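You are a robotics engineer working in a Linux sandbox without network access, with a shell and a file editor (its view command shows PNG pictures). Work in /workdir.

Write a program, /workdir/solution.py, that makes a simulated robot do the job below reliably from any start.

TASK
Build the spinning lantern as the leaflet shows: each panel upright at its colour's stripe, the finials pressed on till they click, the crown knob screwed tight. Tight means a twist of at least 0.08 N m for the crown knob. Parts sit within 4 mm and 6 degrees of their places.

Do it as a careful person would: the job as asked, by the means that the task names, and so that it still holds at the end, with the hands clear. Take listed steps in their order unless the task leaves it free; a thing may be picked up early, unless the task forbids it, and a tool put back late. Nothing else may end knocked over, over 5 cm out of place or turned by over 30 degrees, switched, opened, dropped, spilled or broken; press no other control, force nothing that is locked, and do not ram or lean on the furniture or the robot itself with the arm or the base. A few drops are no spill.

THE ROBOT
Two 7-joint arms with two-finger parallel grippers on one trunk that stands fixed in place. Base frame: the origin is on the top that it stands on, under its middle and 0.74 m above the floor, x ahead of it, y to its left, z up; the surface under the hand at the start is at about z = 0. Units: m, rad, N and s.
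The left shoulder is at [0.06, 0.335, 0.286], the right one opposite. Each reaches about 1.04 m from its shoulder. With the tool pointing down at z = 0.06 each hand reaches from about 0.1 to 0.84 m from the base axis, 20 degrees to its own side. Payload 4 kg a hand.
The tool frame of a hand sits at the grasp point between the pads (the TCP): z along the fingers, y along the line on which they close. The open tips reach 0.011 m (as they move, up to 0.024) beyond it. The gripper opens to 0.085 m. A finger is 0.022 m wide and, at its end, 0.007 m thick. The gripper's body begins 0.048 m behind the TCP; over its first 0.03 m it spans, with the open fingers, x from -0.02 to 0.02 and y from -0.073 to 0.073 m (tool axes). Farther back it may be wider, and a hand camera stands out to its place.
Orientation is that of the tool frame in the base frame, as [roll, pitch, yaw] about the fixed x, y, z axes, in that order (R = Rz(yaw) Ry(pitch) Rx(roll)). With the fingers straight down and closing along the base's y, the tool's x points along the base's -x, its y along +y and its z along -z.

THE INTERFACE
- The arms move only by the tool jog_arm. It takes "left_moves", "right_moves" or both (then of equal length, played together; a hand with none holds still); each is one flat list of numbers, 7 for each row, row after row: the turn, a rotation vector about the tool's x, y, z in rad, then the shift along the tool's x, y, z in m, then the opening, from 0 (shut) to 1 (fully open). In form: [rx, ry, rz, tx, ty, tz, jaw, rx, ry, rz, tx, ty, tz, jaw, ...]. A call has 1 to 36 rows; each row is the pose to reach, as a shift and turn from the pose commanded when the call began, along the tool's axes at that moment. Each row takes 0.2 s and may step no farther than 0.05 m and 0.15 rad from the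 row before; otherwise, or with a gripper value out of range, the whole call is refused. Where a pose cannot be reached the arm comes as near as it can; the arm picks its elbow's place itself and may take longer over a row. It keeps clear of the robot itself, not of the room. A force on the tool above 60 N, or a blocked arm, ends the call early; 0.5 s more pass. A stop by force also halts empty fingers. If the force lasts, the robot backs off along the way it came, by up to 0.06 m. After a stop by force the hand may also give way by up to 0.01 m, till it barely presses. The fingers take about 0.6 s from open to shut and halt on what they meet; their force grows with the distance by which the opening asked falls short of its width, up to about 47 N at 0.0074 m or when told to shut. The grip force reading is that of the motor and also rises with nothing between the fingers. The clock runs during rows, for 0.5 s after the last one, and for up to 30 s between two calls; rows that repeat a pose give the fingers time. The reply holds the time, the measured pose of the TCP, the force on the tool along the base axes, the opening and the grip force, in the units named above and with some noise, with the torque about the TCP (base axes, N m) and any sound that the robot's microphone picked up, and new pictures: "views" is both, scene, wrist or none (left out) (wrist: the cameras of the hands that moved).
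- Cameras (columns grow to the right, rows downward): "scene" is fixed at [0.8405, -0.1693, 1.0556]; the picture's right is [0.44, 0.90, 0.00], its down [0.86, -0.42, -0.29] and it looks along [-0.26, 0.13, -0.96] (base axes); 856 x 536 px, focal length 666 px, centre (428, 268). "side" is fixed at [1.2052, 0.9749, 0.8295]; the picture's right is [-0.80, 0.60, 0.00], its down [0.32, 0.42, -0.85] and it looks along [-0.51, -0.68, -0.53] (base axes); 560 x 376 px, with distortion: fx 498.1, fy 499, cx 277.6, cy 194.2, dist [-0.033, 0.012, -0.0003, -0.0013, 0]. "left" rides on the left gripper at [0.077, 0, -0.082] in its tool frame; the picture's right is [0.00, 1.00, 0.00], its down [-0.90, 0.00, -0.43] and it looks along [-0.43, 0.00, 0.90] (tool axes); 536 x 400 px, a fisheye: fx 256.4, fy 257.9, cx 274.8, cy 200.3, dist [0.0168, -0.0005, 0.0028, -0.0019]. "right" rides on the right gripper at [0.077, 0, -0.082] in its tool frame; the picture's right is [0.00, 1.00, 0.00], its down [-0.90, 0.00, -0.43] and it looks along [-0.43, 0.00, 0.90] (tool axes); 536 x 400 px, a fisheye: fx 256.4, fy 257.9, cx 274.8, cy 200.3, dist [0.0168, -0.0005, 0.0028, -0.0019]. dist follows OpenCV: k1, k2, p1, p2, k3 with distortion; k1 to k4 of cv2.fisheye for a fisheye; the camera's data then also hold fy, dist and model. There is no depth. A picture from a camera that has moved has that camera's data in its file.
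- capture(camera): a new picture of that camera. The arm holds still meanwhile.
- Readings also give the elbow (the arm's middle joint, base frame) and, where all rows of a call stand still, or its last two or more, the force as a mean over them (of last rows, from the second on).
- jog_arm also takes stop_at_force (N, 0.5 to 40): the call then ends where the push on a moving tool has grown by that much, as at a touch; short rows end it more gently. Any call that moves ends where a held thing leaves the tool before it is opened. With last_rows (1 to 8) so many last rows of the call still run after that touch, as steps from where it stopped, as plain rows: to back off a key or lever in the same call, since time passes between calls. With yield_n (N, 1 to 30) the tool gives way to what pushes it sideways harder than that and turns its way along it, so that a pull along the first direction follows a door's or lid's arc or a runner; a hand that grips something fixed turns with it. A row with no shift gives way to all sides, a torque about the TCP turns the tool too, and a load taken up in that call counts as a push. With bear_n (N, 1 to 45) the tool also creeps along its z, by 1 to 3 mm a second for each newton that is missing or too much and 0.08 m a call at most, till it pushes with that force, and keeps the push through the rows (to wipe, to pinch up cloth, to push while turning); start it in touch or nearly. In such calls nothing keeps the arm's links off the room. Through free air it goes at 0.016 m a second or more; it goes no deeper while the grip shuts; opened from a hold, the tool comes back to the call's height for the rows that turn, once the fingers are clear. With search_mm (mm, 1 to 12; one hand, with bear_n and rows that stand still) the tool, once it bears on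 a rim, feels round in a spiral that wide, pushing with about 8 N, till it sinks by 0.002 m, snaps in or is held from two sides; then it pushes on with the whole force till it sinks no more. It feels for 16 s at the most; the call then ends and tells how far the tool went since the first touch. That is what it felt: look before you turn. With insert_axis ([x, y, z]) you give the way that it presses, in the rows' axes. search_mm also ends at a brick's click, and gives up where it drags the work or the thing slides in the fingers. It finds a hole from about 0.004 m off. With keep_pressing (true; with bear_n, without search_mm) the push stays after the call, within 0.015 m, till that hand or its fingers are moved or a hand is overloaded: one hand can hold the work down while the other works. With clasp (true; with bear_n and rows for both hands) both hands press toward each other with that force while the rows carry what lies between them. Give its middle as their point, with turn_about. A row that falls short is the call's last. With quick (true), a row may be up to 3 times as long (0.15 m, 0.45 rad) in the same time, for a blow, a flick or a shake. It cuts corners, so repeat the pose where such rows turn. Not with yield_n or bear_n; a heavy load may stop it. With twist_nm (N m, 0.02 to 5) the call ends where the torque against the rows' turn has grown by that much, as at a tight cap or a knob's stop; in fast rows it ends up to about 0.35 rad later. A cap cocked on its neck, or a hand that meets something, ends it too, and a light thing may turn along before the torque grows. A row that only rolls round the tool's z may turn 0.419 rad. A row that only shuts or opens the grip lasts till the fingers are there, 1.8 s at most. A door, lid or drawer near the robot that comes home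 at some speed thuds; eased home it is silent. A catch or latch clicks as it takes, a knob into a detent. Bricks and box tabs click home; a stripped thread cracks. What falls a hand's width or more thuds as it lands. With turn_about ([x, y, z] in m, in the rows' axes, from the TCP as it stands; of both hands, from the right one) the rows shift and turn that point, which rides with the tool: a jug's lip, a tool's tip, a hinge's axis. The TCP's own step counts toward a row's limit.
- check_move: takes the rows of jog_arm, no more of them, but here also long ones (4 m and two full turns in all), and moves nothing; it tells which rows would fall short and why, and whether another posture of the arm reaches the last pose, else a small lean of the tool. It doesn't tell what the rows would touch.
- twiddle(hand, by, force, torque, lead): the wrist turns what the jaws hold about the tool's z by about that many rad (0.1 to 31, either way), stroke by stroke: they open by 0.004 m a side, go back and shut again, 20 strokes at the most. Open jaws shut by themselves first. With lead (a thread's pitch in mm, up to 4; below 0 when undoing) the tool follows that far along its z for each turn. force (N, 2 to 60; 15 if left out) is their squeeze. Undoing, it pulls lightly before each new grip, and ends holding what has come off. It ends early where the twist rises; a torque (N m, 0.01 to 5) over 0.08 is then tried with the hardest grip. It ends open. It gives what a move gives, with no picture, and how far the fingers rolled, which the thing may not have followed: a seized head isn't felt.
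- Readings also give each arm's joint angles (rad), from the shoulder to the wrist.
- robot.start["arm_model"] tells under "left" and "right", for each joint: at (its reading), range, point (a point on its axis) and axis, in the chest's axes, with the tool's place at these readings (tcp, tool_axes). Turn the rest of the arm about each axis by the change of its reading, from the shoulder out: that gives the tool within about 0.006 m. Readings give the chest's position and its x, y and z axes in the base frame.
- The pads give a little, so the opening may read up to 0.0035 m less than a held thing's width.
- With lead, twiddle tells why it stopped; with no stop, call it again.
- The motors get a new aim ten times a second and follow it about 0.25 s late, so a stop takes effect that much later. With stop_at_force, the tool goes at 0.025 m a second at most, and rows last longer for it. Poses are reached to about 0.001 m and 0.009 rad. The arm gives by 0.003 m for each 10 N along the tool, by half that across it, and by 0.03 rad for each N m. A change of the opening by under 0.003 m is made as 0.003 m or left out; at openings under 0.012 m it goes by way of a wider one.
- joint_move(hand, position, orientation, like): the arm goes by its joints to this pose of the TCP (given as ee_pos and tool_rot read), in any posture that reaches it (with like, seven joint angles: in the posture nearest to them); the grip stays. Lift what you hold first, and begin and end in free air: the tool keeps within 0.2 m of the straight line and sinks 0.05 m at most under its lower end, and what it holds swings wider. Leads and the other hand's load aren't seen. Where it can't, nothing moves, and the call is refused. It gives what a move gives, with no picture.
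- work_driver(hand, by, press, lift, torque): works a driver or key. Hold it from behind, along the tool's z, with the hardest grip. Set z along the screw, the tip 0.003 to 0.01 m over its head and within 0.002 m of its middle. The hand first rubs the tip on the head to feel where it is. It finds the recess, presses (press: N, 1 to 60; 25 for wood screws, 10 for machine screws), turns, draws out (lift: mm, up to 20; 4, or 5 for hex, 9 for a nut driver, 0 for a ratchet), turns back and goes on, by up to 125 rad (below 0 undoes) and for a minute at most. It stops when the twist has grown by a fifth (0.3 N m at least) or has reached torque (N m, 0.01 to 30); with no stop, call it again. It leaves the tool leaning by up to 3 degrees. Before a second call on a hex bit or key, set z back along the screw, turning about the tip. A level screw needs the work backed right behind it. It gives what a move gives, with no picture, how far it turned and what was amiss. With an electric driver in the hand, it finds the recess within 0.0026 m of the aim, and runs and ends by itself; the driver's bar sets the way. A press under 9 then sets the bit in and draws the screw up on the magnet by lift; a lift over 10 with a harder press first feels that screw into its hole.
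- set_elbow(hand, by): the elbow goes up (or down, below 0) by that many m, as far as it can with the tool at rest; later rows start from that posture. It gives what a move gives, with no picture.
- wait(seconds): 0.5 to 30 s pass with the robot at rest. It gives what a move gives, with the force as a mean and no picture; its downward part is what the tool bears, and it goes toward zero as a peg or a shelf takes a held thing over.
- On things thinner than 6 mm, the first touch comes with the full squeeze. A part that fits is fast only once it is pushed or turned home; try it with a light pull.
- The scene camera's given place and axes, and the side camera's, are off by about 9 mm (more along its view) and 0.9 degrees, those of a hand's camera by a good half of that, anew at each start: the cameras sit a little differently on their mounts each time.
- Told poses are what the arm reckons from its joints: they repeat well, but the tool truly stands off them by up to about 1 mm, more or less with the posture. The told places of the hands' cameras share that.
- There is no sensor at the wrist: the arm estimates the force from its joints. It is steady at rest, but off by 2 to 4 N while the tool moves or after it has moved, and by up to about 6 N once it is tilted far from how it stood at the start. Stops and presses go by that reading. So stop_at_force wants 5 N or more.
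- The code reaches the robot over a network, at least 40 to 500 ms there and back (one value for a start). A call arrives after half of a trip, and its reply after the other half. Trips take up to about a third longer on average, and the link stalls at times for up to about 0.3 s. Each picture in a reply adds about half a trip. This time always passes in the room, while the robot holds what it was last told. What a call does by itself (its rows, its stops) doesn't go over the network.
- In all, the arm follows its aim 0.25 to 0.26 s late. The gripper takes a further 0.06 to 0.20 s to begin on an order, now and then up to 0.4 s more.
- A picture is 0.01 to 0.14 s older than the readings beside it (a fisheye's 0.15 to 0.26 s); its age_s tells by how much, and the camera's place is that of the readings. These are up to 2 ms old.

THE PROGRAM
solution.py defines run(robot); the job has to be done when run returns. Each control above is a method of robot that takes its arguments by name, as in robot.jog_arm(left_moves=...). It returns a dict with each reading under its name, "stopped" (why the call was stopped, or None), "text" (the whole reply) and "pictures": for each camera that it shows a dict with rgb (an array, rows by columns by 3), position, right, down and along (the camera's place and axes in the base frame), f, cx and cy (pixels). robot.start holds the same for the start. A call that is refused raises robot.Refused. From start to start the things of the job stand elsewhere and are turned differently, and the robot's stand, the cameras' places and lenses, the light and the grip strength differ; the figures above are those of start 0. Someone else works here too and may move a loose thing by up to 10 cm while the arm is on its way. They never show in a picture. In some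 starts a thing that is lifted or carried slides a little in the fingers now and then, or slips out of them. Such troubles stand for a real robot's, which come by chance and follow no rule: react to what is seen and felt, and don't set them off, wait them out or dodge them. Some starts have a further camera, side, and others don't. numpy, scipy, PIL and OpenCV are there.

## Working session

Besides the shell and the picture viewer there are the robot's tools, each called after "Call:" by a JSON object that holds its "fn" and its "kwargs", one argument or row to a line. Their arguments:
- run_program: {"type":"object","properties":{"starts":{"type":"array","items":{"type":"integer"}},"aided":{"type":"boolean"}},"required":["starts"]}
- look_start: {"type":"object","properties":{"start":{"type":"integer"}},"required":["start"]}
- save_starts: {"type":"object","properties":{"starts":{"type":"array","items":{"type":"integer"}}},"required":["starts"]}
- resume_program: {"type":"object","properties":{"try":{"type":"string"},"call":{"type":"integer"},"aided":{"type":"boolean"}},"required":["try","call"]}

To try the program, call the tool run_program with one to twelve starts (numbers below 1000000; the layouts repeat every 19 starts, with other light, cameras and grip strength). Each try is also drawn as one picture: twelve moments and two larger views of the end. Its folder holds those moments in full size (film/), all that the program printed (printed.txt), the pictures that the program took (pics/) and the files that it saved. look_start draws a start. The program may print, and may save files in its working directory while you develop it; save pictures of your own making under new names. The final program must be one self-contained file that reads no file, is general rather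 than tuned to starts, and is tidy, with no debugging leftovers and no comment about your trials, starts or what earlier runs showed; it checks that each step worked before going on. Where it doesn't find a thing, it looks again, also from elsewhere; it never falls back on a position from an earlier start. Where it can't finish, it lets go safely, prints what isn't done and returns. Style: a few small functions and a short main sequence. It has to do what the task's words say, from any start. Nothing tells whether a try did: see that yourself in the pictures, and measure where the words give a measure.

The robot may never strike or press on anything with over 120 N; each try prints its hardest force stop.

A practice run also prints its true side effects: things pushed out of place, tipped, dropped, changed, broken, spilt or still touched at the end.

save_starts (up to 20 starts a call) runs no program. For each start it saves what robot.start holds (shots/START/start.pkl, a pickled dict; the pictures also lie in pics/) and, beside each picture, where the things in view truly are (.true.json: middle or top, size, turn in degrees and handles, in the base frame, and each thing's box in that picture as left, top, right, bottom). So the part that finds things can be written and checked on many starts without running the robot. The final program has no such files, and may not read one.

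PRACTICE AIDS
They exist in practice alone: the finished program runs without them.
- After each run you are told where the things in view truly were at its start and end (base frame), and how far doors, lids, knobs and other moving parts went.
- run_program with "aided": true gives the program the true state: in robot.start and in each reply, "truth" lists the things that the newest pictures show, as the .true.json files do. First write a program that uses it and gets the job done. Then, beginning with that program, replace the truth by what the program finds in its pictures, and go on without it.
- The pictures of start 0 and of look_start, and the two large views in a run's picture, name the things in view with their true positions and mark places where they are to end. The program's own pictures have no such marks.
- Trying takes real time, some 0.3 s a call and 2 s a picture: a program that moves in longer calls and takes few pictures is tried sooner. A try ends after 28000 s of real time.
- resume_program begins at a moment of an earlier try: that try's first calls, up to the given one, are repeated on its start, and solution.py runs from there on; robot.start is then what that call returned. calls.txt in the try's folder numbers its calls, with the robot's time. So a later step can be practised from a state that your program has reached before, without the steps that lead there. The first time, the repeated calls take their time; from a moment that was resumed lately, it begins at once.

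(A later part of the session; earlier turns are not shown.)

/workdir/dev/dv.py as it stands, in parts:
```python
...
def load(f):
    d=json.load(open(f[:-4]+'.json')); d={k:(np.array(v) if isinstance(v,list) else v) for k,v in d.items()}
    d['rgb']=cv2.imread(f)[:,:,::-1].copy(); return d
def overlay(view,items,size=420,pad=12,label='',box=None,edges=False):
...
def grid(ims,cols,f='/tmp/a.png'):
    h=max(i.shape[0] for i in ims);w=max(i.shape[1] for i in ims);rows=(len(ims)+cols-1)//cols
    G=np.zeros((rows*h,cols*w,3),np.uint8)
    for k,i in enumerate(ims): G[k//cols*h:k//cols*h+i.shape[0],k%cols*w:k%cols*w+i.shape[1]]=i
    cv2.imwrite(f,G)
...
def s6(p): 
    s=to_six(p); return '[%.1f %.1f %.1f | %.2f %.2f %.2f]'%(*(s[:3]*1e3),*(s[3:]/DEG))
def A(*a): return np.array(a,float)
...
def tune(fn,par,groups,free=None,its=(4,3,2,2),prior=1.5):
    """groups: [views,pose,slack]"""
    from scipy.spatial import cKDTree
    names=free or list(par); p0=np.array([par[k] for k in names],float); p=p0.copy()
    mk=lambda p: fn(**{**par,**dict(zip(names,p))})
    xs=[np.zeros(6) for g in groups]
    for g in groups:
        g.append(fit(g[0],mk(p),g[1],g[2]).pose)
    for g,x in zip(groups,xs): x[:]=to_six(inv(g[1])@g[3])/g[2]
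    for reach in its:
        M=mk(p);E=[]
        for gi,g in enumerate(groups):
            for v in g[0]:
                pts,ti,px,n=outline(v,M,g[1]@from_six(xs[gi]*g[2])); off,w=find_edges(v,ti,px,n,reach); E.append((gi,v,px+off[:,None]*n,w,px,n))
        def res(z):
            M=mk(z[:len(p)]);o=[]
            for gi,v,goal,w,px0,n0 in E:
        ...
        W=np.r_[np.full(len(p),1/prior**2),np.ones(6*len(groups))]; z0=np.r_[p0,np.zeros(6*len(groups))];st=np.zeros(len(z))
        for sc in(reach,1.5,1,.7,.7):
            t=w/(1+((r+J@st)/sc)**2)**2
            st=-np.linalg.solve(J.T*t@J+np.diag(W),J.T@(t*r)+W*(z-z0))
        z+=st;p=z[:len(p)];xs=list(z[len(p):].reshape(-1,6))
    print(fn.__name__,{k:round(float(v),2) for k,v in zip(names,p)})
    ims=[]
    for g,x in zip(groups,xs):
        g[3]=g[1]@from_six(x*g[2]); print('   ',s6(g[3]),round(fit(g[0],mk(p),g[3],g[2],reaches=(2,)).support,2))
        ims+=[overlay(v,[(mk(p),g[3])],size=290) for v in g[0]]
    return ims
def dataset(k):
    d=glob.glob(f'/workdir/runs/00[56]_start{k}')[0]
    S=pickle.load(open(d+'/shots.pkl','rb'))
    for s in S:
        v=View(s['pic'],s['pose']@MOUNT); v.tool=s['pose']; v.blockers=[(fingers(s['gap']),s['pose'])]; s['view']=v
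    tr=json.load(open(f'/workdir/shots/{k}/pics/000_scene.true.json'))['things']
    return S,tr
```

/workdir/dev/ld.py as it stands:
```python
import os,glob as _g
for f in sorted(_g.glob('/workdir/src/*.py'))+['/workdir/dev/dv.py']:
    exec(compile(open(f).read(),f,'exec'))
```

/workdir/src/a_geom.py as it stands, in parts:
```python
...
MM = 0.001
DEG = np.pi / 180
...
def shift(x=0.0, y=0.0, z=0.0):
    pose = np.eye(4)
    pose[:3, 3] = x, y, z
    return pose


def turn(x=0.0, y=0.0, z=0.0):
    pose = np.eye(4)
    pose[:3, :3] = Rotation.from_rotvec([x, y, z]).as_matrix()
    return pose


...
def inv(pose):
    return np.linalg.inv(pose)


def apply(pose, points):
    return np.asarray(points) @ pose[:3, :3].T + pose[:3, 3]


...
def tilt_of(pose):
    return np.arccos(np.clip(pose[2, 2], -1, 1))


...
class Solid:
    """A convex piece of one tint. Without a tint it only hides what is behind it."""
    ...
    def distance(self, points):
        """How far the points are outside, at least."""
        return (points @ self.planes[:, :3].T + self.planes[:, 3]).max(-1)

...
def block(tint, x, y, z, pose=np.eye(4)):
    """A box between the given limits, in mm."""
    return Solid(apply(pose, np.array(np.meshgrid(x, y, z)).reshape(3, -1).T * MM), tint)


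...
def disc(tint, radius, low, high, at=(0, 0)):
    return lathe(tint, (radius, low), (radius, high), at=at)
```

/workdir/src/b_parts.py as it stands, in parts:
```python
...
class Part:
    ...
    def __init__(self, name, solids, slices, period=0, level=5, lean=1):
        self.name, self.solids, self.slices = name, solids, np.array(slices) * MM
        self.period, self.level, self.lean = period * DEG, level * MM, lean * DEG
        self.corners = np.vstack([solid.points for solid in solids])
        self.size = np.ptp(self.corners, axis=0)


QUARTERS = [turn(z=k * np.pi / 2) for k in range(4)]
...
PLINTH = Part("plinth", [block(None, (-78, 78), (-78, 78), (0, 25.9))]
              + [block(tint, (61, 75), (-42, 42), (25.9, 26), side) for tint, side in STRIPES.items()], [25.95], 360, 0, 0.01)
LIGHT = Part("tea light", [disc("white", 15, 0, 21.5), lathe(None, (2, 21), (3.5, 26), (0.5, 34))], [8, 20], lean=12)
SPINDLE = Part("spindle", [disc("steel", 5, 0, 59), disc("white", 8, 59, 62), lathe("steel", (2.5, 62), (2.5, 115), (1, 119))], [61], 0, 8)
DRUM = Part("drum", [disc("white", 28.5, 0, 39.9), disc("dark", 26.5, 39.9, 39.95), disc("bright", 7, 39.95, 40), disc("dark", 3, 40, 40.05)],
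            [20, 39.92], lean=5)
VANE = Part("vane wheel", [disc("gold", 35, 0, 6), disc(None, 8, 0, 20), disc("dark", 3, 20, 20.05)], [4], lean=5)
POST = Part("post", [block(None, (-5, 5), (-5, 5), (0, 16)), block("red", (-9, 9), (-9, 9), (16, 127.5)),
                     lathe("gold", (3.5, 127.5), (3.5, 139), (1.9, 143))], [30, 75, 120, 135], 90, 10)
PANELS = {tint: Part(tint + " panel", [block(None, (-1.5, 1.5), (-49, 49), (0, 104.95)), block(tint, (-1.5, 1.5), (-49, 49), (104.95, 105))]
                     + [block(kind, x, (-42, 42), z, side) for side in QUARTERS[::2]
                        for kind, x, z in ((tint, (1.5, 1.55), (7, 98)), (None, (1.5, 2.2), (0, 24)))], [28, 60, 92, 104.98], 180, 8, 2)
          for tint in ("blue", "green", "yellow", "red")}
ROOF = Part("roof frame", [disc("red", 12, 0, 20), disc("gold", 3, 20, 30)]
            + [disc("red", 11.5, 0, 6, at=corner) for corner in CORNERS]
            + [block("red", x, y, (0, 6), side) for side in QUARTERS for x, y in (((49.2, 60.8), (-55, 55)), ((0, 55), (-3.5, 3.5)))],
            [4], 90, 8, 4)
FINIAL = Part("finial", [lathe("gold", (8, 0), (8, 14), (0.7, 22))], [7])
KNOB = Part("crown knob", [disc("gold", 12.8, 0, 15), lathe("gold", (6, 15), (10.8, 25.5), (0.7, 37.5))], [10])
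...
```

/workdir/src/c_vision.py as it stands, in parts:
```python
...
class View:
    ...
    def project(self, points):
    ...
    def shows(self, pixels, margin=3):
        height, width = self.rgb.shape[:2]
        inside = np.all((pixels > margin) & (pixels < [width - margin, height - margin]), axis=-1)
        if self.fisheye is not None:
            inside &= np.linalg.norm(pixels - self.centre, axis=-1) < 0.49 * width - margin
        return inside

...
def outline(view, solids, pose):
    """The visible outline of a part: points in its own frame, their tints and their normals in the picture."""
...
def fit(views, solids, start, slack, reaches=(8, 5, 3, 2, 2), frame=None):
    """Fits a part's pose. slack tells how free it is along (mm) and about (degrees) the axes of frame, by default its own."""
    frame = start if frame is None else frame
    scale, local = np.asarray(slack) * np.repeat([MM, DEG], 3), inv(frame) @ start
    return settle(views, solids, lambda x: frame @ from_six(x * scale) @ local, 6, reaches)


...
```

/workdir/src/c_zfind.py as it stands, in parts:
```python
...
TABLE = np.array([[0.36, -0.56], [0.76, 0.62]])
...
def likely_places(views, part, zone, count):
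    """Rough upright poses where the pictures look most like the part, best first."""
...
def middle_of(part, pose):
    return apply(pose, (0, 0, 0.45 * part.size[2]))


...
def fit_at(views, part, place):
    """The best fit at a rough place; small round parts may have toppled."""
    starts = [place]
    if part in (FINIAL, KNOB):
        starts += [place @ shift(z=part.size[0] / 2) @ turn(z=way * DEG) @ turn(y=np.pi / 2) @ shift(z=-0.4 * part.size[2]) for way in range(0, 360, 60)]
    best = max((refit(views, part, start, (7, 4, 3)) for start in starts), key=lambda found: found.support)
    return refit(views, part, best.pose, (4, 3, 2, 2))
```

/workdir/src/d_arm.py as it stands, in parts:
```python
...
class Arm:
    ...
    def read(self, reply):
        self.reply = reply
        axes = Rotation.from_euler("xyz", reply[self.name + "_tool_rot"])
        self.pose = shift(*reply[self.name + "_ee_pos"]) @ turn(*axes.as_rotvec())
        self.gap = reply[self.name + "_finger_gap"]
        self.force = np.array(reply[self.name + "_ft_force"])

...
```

View /tmp/a.png

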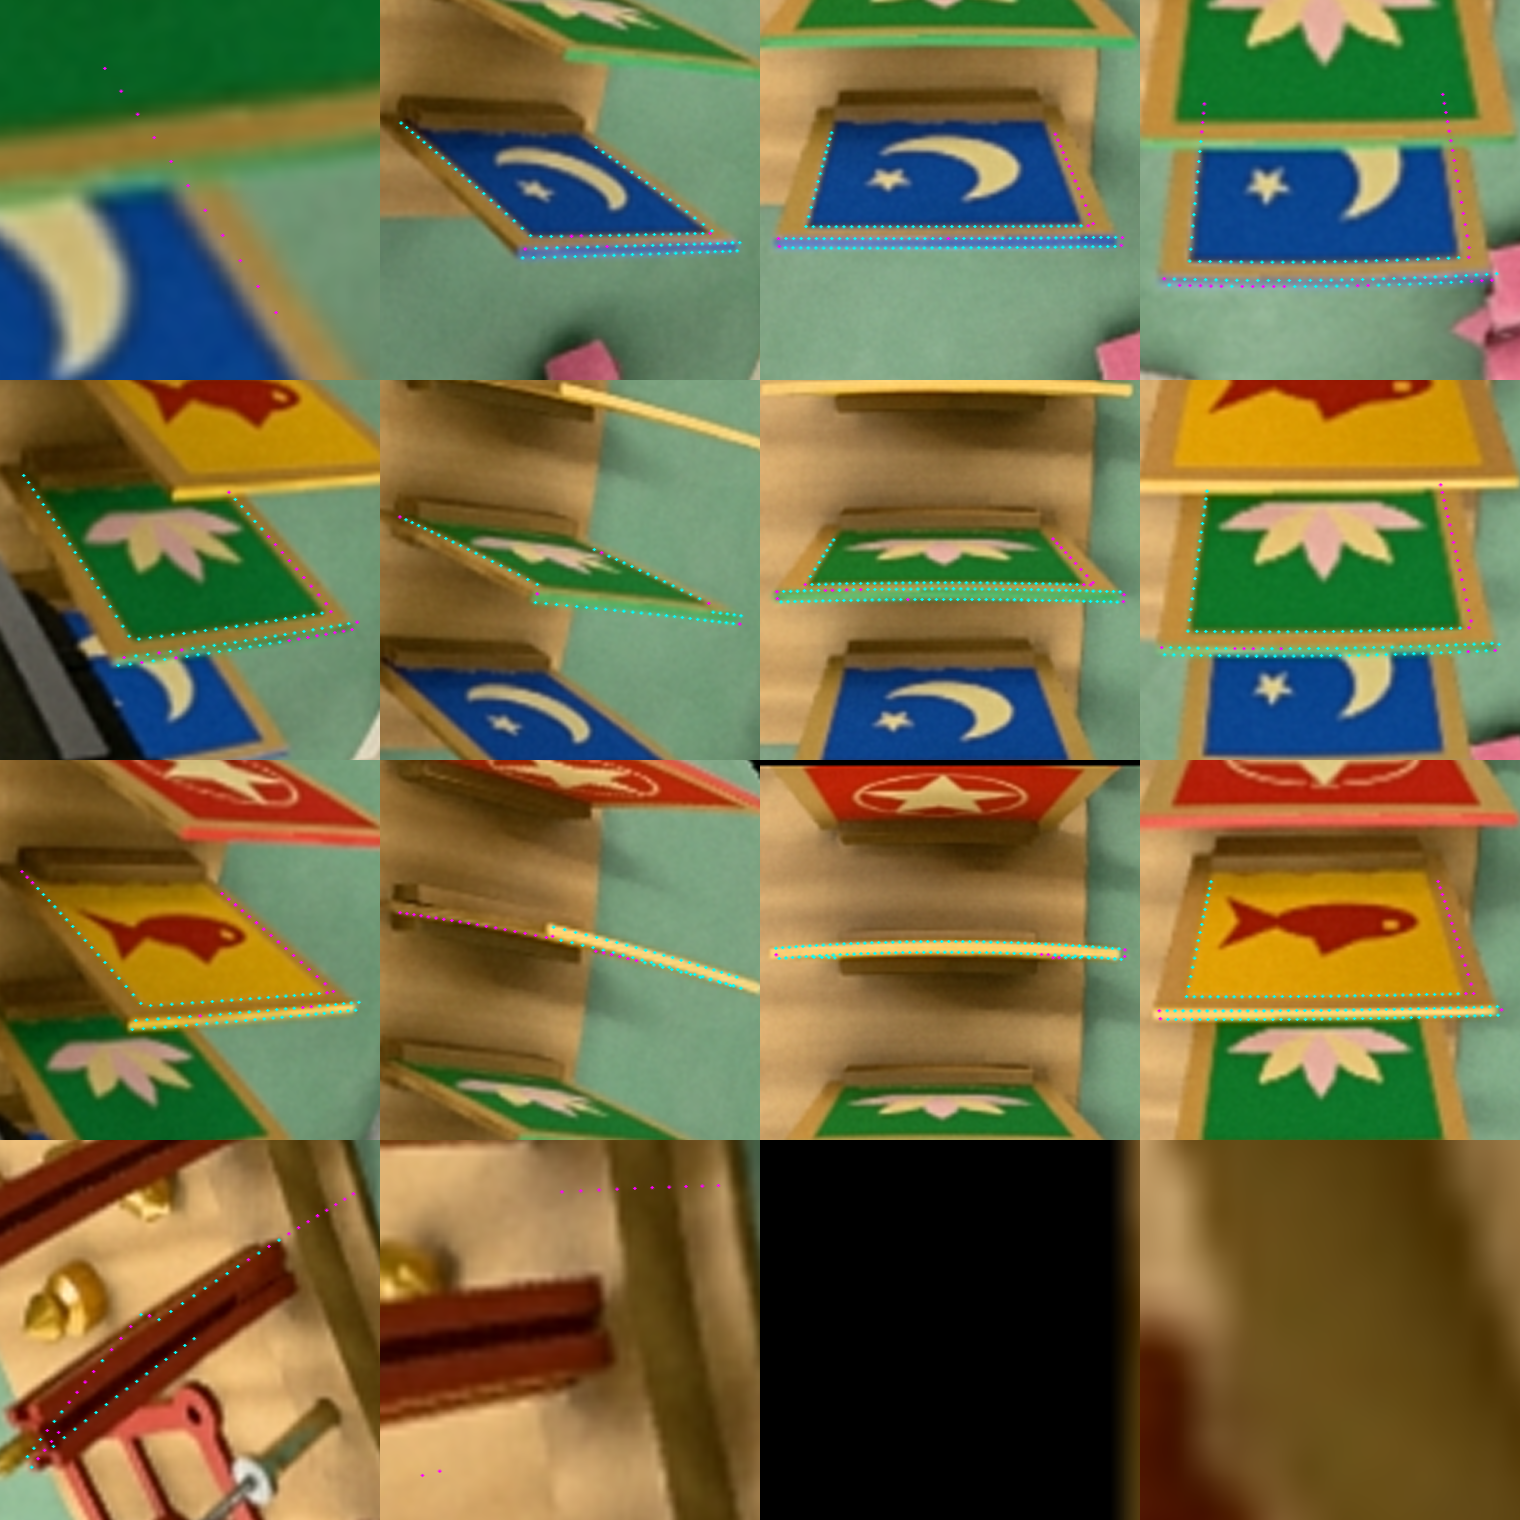

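```bash
cd /workdir && python3 - <<'EOF'
s=open('dev/dv.py').read()
s=s.replace("g.append(fit(g[0],mk(p),g[1],g[2]).pose)","g.append(fit(g[0],mk(p),g[1],g[2]).pose); g[2]=np.asarray(g[2])*np.repeat([MM,DEG],3)")
s=s.replace("print('   ',s6(g[3]),round(fit(g[0],mk(p),g[3],g[2],reaches=(2,)).support,2))","print('   ',s6(g[3]),round(fit(g[0],mk(p),g[3],g[2]/np.repeat([MM,DEG],3),reaches=(2,)).support,2))")
open('dev/dv.py','w').write(s)
EOF
cat > /tmp/t8.py <<'EOF'
exec(open('/workdir/dev/ld.py').read())
CAL=pickle.load(open('/workdir/dev/cal.pkl','rb'))
def G(ks,name,h,slack,z,yaw=0):
    gs=[]
    for k in ks:
        S,tr=dataset(k)
        for s in S: s['view'].pose=s['pose']@CAL[k,s['hand']]
        V=[s['view'] for s in S if s['hand']==h and s['label']=='survey']
        t=[t for t in tr if name in t['name']][0]
        gs.append([V,shift(*t['centre'][:2],z)@turn(z=(t['yaw']+yaw)*DEG),slack])
    return gs
for tint in ('blue','red'):
    def panel(w,f,top,th,H):
        return [block(None,(-th,th),(-w,w),(0,H-.05)),block(tint,(-th,th),(-w,w),(H-.05,H))]+[block(kind,x,(-f,f),z,side) for side in QUARTERS[::2] for kind,x,z in ((tint,(th,th+.05),(7,top)),(None,(th,th+.7),(0,24)))]
    tune(panel,dict(w=49,f=41,top=98,th=1.5,H=105),G((2,4,5,6,8),tint+' lantern','right',[3,3,.01,.01,2,2],.008,-90))
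def vane(r,lo,hi,hub,H):
    return [disc("gold", r, lo, hi), disc(None, 8, 0, H), disc("dark", hub, H, H+.05)]
ims=tune(vane,dict(r=35,lo=0,hi=6,hub=3,H=20),G((2,4,5,6,8),'vane','right',[3,3,.01,.01,.01,2],.008))
def drum(r,ri,hub,hole,H):
    return [disc("white", r, 0, H-.1), disc("dark", ri, H-.1, H-.05), disc("bright", hub, H-.05, H), disc("dark", hole, H, H+.05)]
ims2=tune(drum,dict(r=28.5,ri=26.5,hub=7,hole=3,H=40),G((2,5,6,7),'drum','right',[3,3,.01,.01,.01,2],.008))
grid(ims[:8]+ims2[:8],4)
EOF
python3 /tmp/t8.py
```

```text
panel {'w': 49.11, 'f': 40.65, 'top': 99.24, 'th': 1.61, 'H': 105.29}
    [478.2 -324.9 8.0 | -0.00 -1.80 -0.00] 0.89
    [478.4 -324.9 8.0 | -0.00 -1.69 -0.04] 0.89
    [478.3 -324.5 8.0 | 0.00 -1.65 0.20] 0.89
    [477.6 -274.9 8.0 | 0.00 -1.44 -0.01] 0.85
    [477.2 -225.0 8.0 | 0.00 -1.06 0.05] 0.88Traceback (most recent call last):
  File "/tmp/t8.py", line 15, in <module>
    tune(panel,dict(w=49,f=41,top=98,th=1.5,H=105),G((2,4,5,6,8),tint+' lantern','right',[3,3,.01,.01,2,2],.008,-90))
    ~~~~^^^^^^^^^^^^^^^^^^^^^^^^^^^^^^^^^^^^^^^^^^^^^^^^^^^^^^^^^^^^^^^^^^^^^^^^^^^^^^^^^^^^^^^^^^^^^^^^^^^^^^^^^^^^^
  File "/workdir/dev/dv.py", line 57, in tune
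    pts,ti,px,n=outline(v,M,g[1]@from_six(xs[gi]*g[2])); off,w=find_edges(v,ti,px,n,reach); E.append((gi,v,px+off[:,None]*n,w,px,n))
                                                               ~~~~~~~~~~^^^^^^^^^^^^^^^^^
  File "/workdir/src/c_vision.py", line 92, in find_edges
    colours = sum(view.colours(line + k * sideways) for k in (-1, 0, 1)) / 3
              ~~~^^^^^^^^^^^^^^^^^^^^^^^^^^^^^^^^^^^^^^^^^^^^^^^^^^^^^^^
  File "/workdir/src/c_vision.py", line 92, in <genexpr>
    colours = sum(view.colours(line + k * sideways) for k in (-1, 0, 1)) / 3
                  ~~~~~~~~~~~~^^^^^^^^^^^^^^^^^^^^^
  File "/workdir/src/c_vision.py", line 54, in colours
    return cv2.remap(self.rgb, pixels[..., 0], pixels[..., 1], cv2.INTER_CUBIC, borderMode=cv2.BORDER_REPLICATE).clip(0, 255)
           ~~~~~~~~~^^^^^^^^^^^^^^^^^^^^^^^^^^^^^^^^^^^^^^^^^^^^^^^^^^^^^^^^^^^^^^^^^^^^^^^^^^^^^^^^^^^^^^^^^^^^
cv2.error: OpenCV(4.12.0) /io/opencv/modules/imgproc/src/imgwarp.cpp:1703: error: (-215:Assertion failed) !_map1.empty() in function 'remap'
```

View /tmp/a.png

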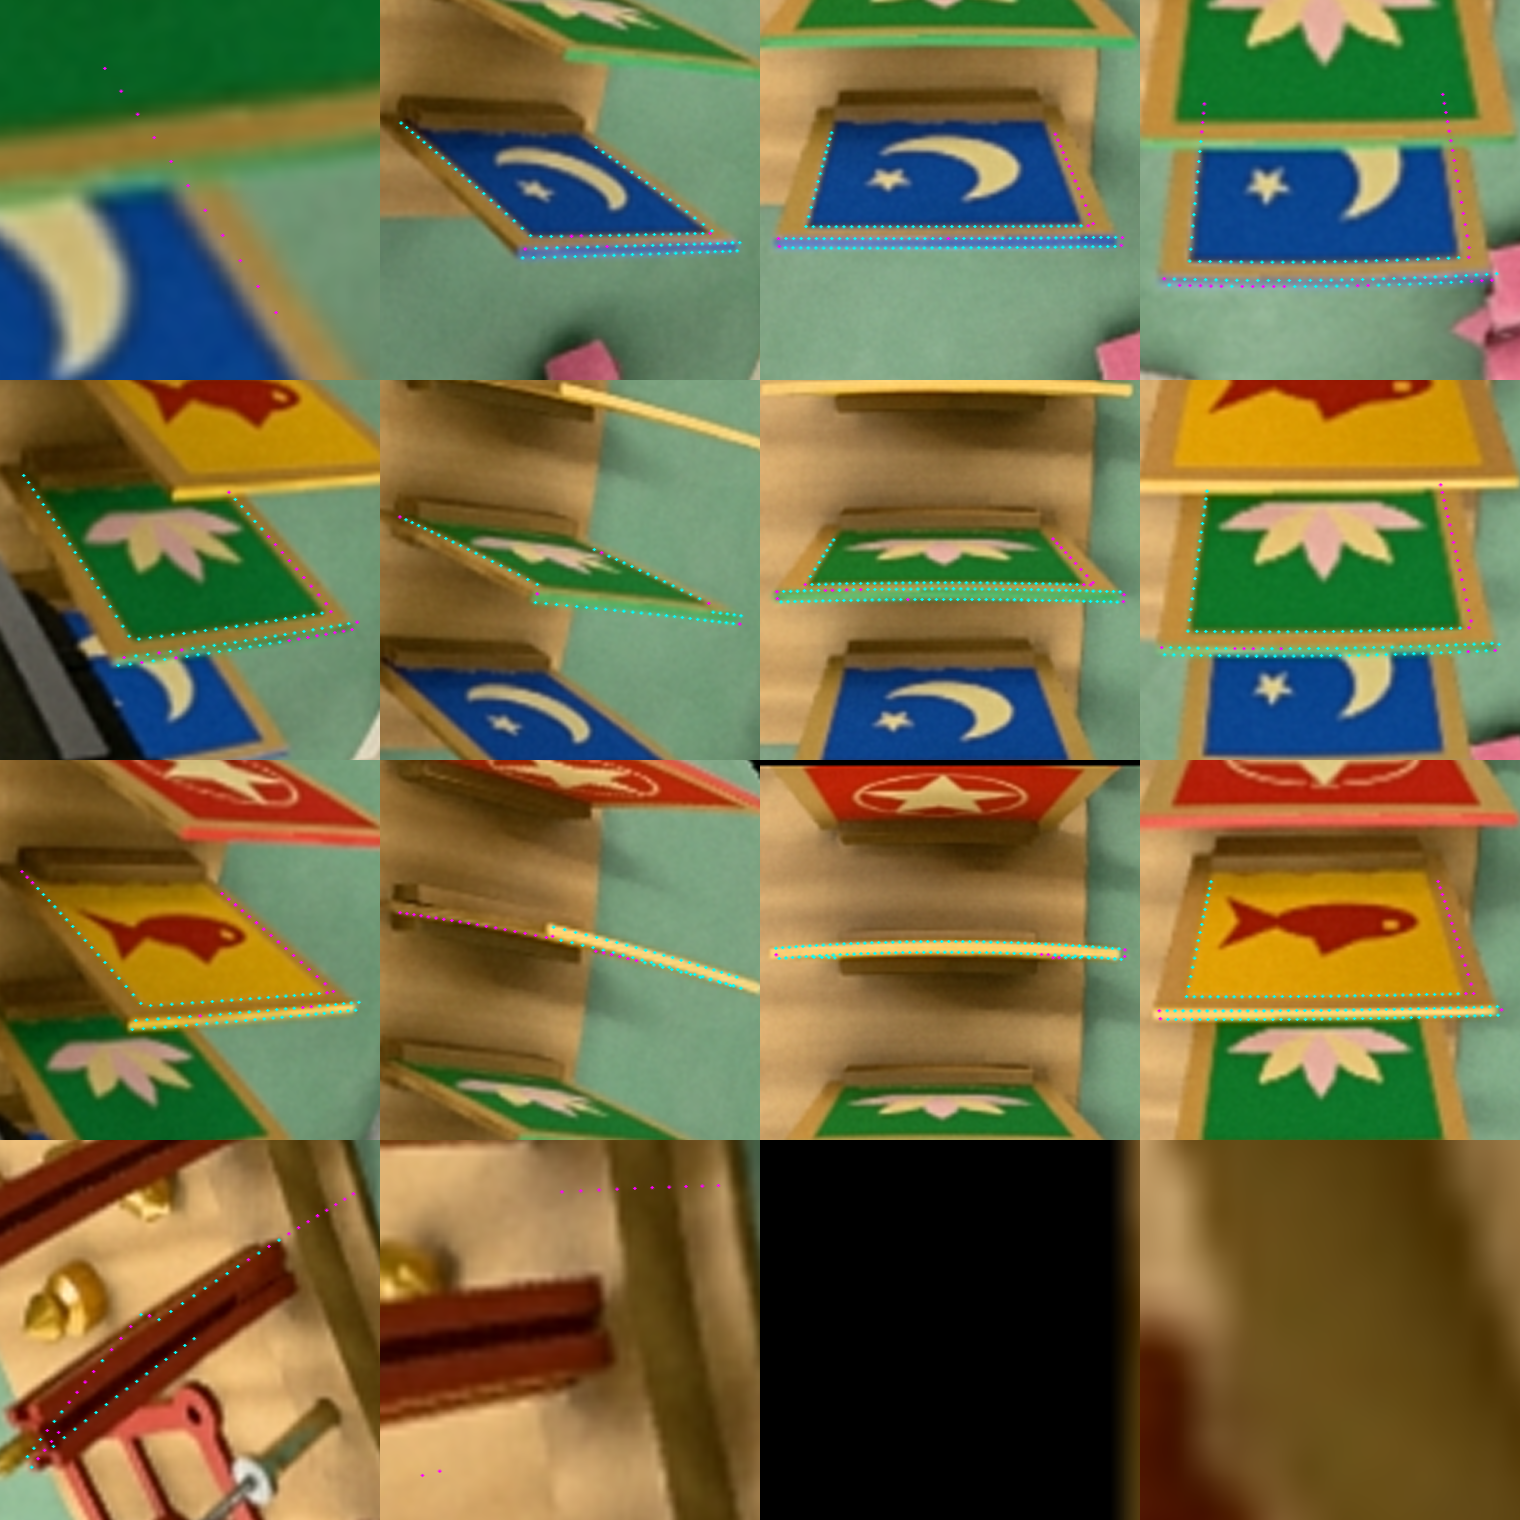

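```bash
cd /workdir && python3 - <<'EOF'
s=open('dev/dv.py').read()
s=s.replace("    for g in groups:\n        g.append(","    for g in groups:\n        g[0]=[v for v in g[0] if len(outline(v,mk(p),g[1])[0])>30]\n        g.append(")
open('dev/dv.py','w').write(s)
EOF
python3 /tmp/t8.py
```

```text
panel {'w': 49.07, 'f': 40.64, 'top': 99.25, 'th': 1.61, 'H': 105.3}
    [478.2 -324.9 8.0 | -0.00 -1.79 0.00] 0.89
    [478.4 -324.9 8.0 | -0.00 -1.68 -0.03] 0.9
    [478.3 -324.5 8.0 | 0.00 -1.64 0.20] 0.89
    [477.6 -274.9 8.0 | 0.00 -1.47 -0.01] 0.86
    [477.2 -225.0 8.0 | 0.00 -1.05 0.05] 0.88
panel {'w': 49.27, 'f': 40.46, 'top': 98.37, 'th': 1.6, 'H': 104.25}
    [652.5 -324.9 8.0 | -0.00 -2.06 0.15] 0.96
    [652.7 -324.8 8.0 | 0.00 -2.09 0.17] 0.91
    [653.0 -324.4 8.0 | 0.00 -2.14 0.20] 0.96
    [651.5 -275.2 8.0 | -0.00 -1.33 0.08] 0.93
    [652.3 -224.9 8.0 | -0.00 -1.79 -0.12] 0.95
vane {'r': 34.56, 'lo': -3.31, 'hi': 6.53, 'hub': 2.77, 'H': 20.11}
    [501.0 -176.1 8.0 | 0.00 -0.00 70.98] 0.71
    [487.4 -190.0 8.0 | 0.00 0.00 89.83] 0.8
    [479.1 -148.4 8.0 | 0.00 -0.00 94.96] 0.8
    [463.0 -112.8 8.0 | 0.00 -0.00 -21.95] 0.76
    [523.4 -85.0 8.0 | -0.00 0.00 88.37] 0.79
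drum {'r': 28.17, 'ri': 25.87, 'hub': 6.79, 'hole': 2.96, 'H': 39.95}
    [586.8 -189.9 8.0 | -0.00 0.00 89.84] 0.87
    [581.2 -175.5 8.0 | -0.00 -0.00 -149.27] 0.85
    [591.8 -118.1 8.0 | 0.00 -0.00 161.48] 0.85
    [581.2 -138.3 8.0 | 0.00 -0.00 90.40] 0.86
```

View /tmp/a.png

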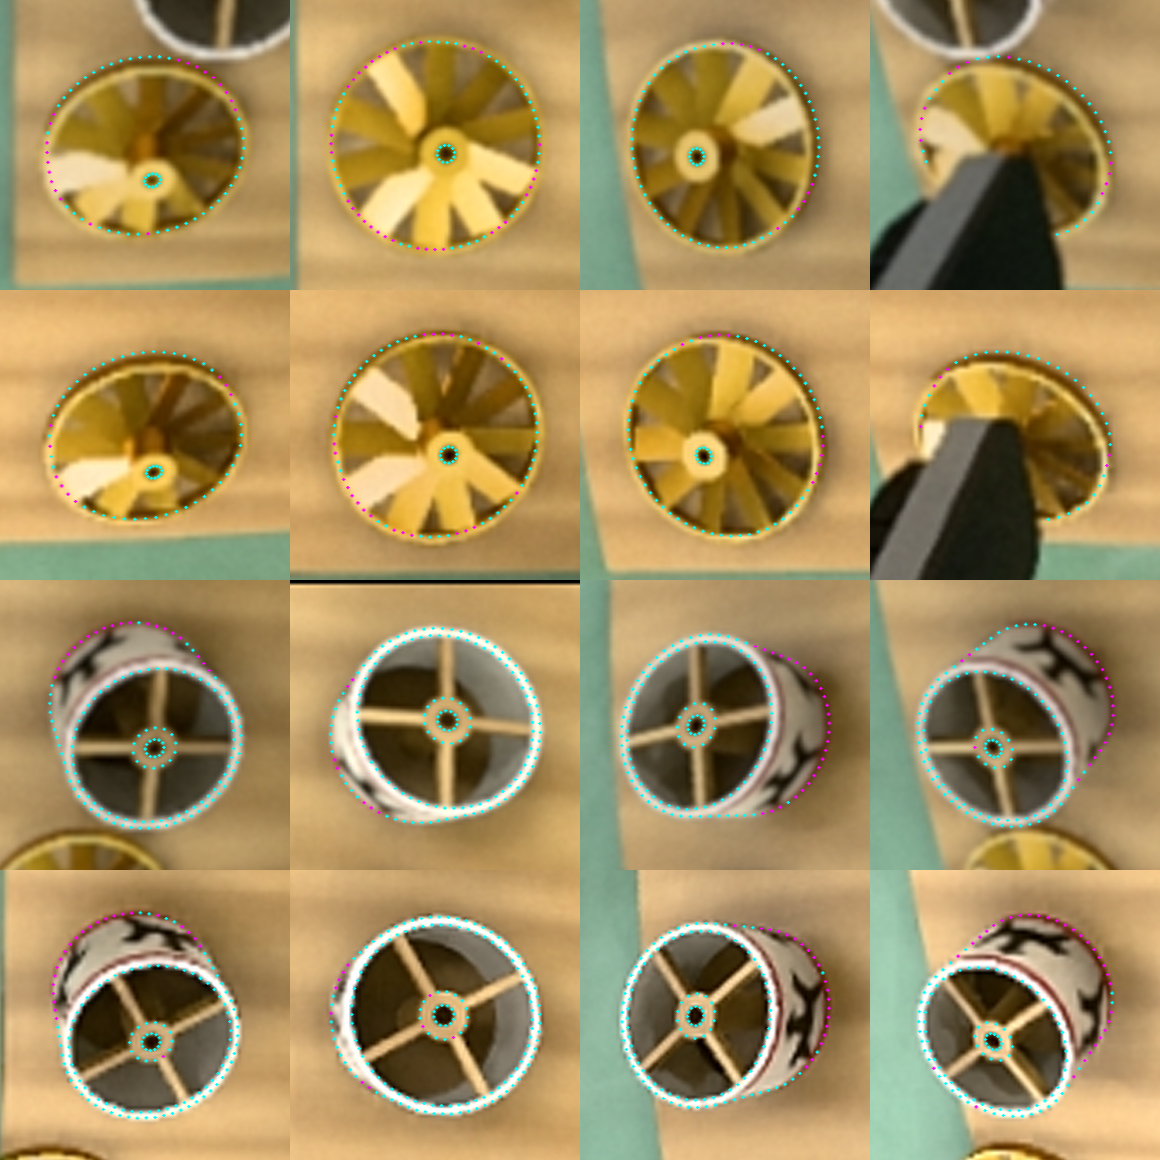

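```bash
cd /workdir && python3 - <<'EOF'
s=open('src/b_parts.py').read()
s=s.replace("block(kind, x, (-42, 42), z, side)","block(kind, x, (-40.5, 40.5), z, side)").replace("(tint, (1.5, 1.55), (7, 98))","(tint, (1.5, 1.55), (7, 99))")
s=s.replace('disc("white", 28.5, 0, 39.9), disc("dark", 26.5, 39.9, 39.95), disc("bright", 7,','disc("white", 28.2, 0, 39.9), disc("dark", 26, 39.9, 39.95), disc("bright", 6.8,')
s=s.replace('disc("gold", 35, 0, 6)','disc("gold", 35.6, 0, 6)')
open('src/b_parts.py','w').write(s)
s=open('src/c_zfind.py').read()
s+='''

class Thing:
    """A part and where it is."""

    def __init__(self, part, pose):
        self.part, self.pose = part, pose

    @property
    def middle(self):
        return middle_of(self.part, self.pose)

    def covers(self, point):
        """Whether the point lies within this thing's bulk."""
        return self.part.bulk.distance(apply(inv(self.pose), point)) < 2 * MM


def search(views, part, zone, known, count=1):
    """Up to count things of a kind, none of them where a known thing is."""
    fits = [fit_at(views, part, place) for place in likely_places(views, part, zone, count + 5)
            if not any(thing.covers(middle_of(part, place)) for thing in known if thing.part is not ROOF)]
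    things = []
    for found in sorted(fits, key=lambda found: -found.support):
        thing = Thing(part, found.pose)
        thing.support, thing.count = found.support, found.count
        if found.support > 0.4 and not any(other.covers(thing.middle) for other in known + things):
            things.append(thing)
    return things[:count+1]
'''
s=s.replace(" for thing in known if thing.part is not ROOF)]"," for thing in known)]")
open('src/c_zfind.py','w').write(s)
s=open('src/b_parts.py').read()
s=s.replace('''        self.corners = np.vstack([solid.points for solid in solids])
        self.size = np.ptp(self.corners, axis=0)
''','''        self.bulk = Solid(np.vstack([solid.points for solid in solids]), None)
        self.size = np.ptp(self.bulk.points, axis=0)
''')
open('src/b_parts.py','w').write(s)
EOF
cat > /tmp/t6.py <<'EOF'
exec(open('/workdir/dev/ld.py').read())
import time
CAL=pickle.load(open('/workdir/dev/cal.pkl','rb'))
ims=[]
KINDS=[(POST,4),(ROOF,1),(SPINDLE,1),(KNOB,1),(FINIAL,4),(DRUM,1),(VANE,1),(LIGHT,2)]+[(p,1) for p in PANELS.values()]
for k in map(int,sys.argv[1:]):
    S,tr=dataset(k)
    for s in S: s['view'].pose=s['pose']@CAL[k,s['hand']]
    t=tr[0]; known=[Thing(PLINTH,shift(*t['centre'][:2])@turn(z=t['yaw']*DEG))]
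    t0=time.time();line=[]
    for part,n in KINDS:
        h='right' if part in (LIGHT,DRUM,VANE,*PANELS.values()) else 'left'
        V=[s['view'] for s in S if s['hand']==h and s['label']=='survey']
        zone=TABLE.copy(); zone[int(h=='right'),1]=t['centre'][1]+(.05 if h=='right' else -.05)
        F=search(V,part,zone,known,n); known+=F[:n]
        T=[t for t in tr if all(w in t['name'] for w in part.name.split())]
        o=[]
        for i,f in enumerate(F):
            c=apply(f.pose,(0,0,.011 if part is LIGHT else part.size[2]/2))
            e=min([(c-t['centre'])*1e3 for t in T] or [A(999,0,0)],key=np.linalg.norm)
            o.append(('X' if i>=n else '')+'%.0f'%(f.support*100)+('' if np.linalg.norm(e)<2.5 or (part in(KNOB,FINIAL) and i<n) else '(%.0f %.0f %.0f)'%tuple(e) if np.linalg.norm(e)<15 else '[%.0f %.0f %.0f]'%tuple(c*1e3))+('t%.0f'%(tilt_of(f.pose)/DEG) if tilt_of(f.pose)>.08 else ''))
        line.append(part.name[:3]+' '+' '.join(o)+(' MISSING' if len(F)<n else ''))
        for f in F[:n] if part in(KNOB,FINIAL) else []:
            v=min([v for v in V if v.shows(v.project(f.pose[:3,3]),12)] or V,key=lambda v:np.linalg.norm(v.pose[:3,3]-f.pose[:3,3]))
            ims.append(overlay(v,[(part.solids,f.pose)],size=110,pad=6,label='%d %.2f'%(k,f.support)))
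    print(k,' | '.join(line),'%.1fs'%(time.time()-t0))
grid(ims,15)
EOF
python3 /tmp/t6.py $(seq 1 15)
```

```text
1 pos 82 73 70 59(1 2 -2) | roo 84 | spi 68 | cro 83 | fin 96 94 92 74t89 X42[643 318 16] | dru 80 | van 76 | tea 94t7 84t29 | blu 58(2 0 5) | gre 89 | yel 80 X44[707 -90 60] | red 97 7.5s
2 pos 84 83 82 71 | roo 85 | spi 66(-0 0 5) | cro 81 | fin 97 97 95 MISSING | dru 86 | van 68 | tea 92 88t21 | blu 89 | gre 91 | yel 86 X41[694 -252 58] | red 77(1 0 -14) 7.7s
3 pos 91 88 84 60(-0 -2 -2) | roo 88 | spi 70(1 1 3) | cro 85 | fin 97 94 91t91 84t89 | dru 83 | van 74 | tea 94 92t20 | blu 65(1 0 6)t5 | gre 89 | yel 82 | red 65(-0 -0 -11) 8.1s
4 pos 82 78 76 61(-1 -4 -8) | roo 91 | spi 67 | cro 83 | fin 97 87t90 84t90 80t91 X43[356 499 12]t90 | dru 79 | van 79 | tea 94 91 | blu 89 | gre 91 | yel 83 | red 92 8.6s
5 pos 83 82 65 64 X52(3 10 -4) | roo 90 | spi 69(1 0 5) | cro 81 | fin 97 85t88 83t91 78t90 | dru 85 | van 83 | tea 98 94 | blu 89 | gre 90 | yel 87 | red 95 8.2s
6 pos 85 83 81 68 X53(2 11 6) | roo 82 | spi 68 | cro 74t91 X45[676 328 15]t94 | fin 97 97 95 79t91 | dru 85 | van 81 | tea 88t22 73 | blu 86 | gre 86 | yel 84 | red 92 9.5s
7 pos 86 80 78 73 X48(3 12 6) | roo 89 | spi 69 | cro 78t92 | fin 96 95 95 84t89 | dru 86 | van 83 | tea 98t25 96 X44[490 -559 12]t6 | blu 87 | gre 92 | yel 75 | red  MISSING 9.4s
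8 pos 84 82 64(-1 -4 -4) 57 | roo 83 | spi 67 | cro 82 | fin 95 94 92t92 72t89 | dru 80 | van 70 | tea 97 91 | blu 89 | gre 61(2 0 5) | yel 82 X40[696 -213 60] | red 94 9.1s
9 pos 69 59 54 53(-2 0 -2) | roo 89 | spi 73 | cro 48t87 | fin 91 83t89 78t88 70t92 | dru 85 | van 78 | tea 91 87t18 | blu 90 | gre 62(2 -0 6) | yel 79 X50[696 -145 60] | red 54 10.1s
10 pos 78 64 59(2 -0 1) 54 | roo 78 | spi 63(-0 -0 3) | cro  MISSING | fin 90 89 89 86 X53[606 377 18]t89 | dru 83 | van 83 | tea 96t12 91 | blu 91 | gre 88 | yel 82 X43[696 -212 60] | red 91 9.3s
11 pos 86 82 81 65 | roo 86 | spi 70(1 1 4) | cro 77t92 | fin 97 89t90 87t86 87t88 X41[677 176 11]t90 | dru 83 | van 83 | tea 87t19 70t13 | blu 88 | gre 87 | yel 89 | red 89 8.2s
12 pos 86 82 80 72 X49(1 11 6) | roo 87 | spi 67 | cro 86t88 X41[670 375 16]t93 | fin 96 95 93t92 72t89 | dru 75t10 | van 76 | tea 91t21 85t13 | blu 80 | gre 86 | yel 76 | red 78 8.9s
13 pos 85 79 78 57 | roo 81 | spi 67 | cro 70t86 | fin 96 94 91 89 | dru 82 | van 79 | tea 92t20 91t21 | blu 93 | gre 87 | yel 82 | red 92 9.1s
14 pos 87 83 72 68 | roo 87 | spi 63 X41[428 137 74] | cro 81 | fin 97 96 96 85t90 X45[640 123 19] | dru 86 | van 83 | tea 94 92 X40[354 -172 18]t9 | blu 64(1 0 7)t5 | gre 93 | yel 89 | red 96 9.4s
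15 pos 82 80 73 63 | roo 87 | spi 72 | cro 74t91 | fin 99 94 94 93 | dru 87 | van 81 | tea 92 86t18 | blu 88 | gre 87 | yel 83 | red  MISSING 9.5s
```

```bash
cd /workdir && cat > /tmp/t9.py <<'EOF'
exec(open('/workdir/dev/ld.py').read())
CAL=pickle.load(open('/workdir/dev/cal.pkl','rb'))
ims=[]
for k,h,i,box in ((2,'left',3,(200,20,460,220)),(10,'left',3,(160,20,420,220)),(9,'left',3,(160,20,420,220)),(7,'right',0,(220,20,480,220)),(7,'right',3,(100,20,360,220)),(15,'right',3,(140,20,400,220))):
    S,tr=dataset(k)
    for s in S: s['view'].pose=s['pose']@CAL[k,s['hand']]
    V=[s['view'] for s in S if s['hand']==h and s['label']=='survey']
    ims.append(cv2.resize(V[i].rgb.astype(np.uint8)[box[1]:box[3],box[0]:box[2],::-1],None,fx=1.8,fy=1.8,interpolation=cv2.INTER_CUBIC))
    if h=='right' and i==3:
        t=[t for t in tr if 'red' in t['name']][0]; print(t['centre'],t['yaw'])
        zone=TABLE.copy(); zone[1,1]=.05
        for p in likely_places(V,PANELS['red'],zone,4): print(s6(p),fit_at(V,PANELS['red'],p).support)
grid(ims,3)
EOF
python3 /tmp/t9.py
```

```text
[0.644, -0.274, 0.061] 90.0
[650.0 -292.0 8.0 | 0.00 0.00 160.00] 0.28275636129691983
[656.0 -222.0 8.0 | 0.00 0.00 150.00] 0.20904972754820275
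[512.0 -30.0 8.0 | 0.00 0.00 70.00] 0.1584999553438425
[0.642, -0.325, 0.061] 87.0
[650.0 -328.0 8.0 | 0.00 0.00 160.00] 0.347353999740622
[660.0 -260.0 8.0 | 0.00 0.00 160.00] 0.18178407782819211
```

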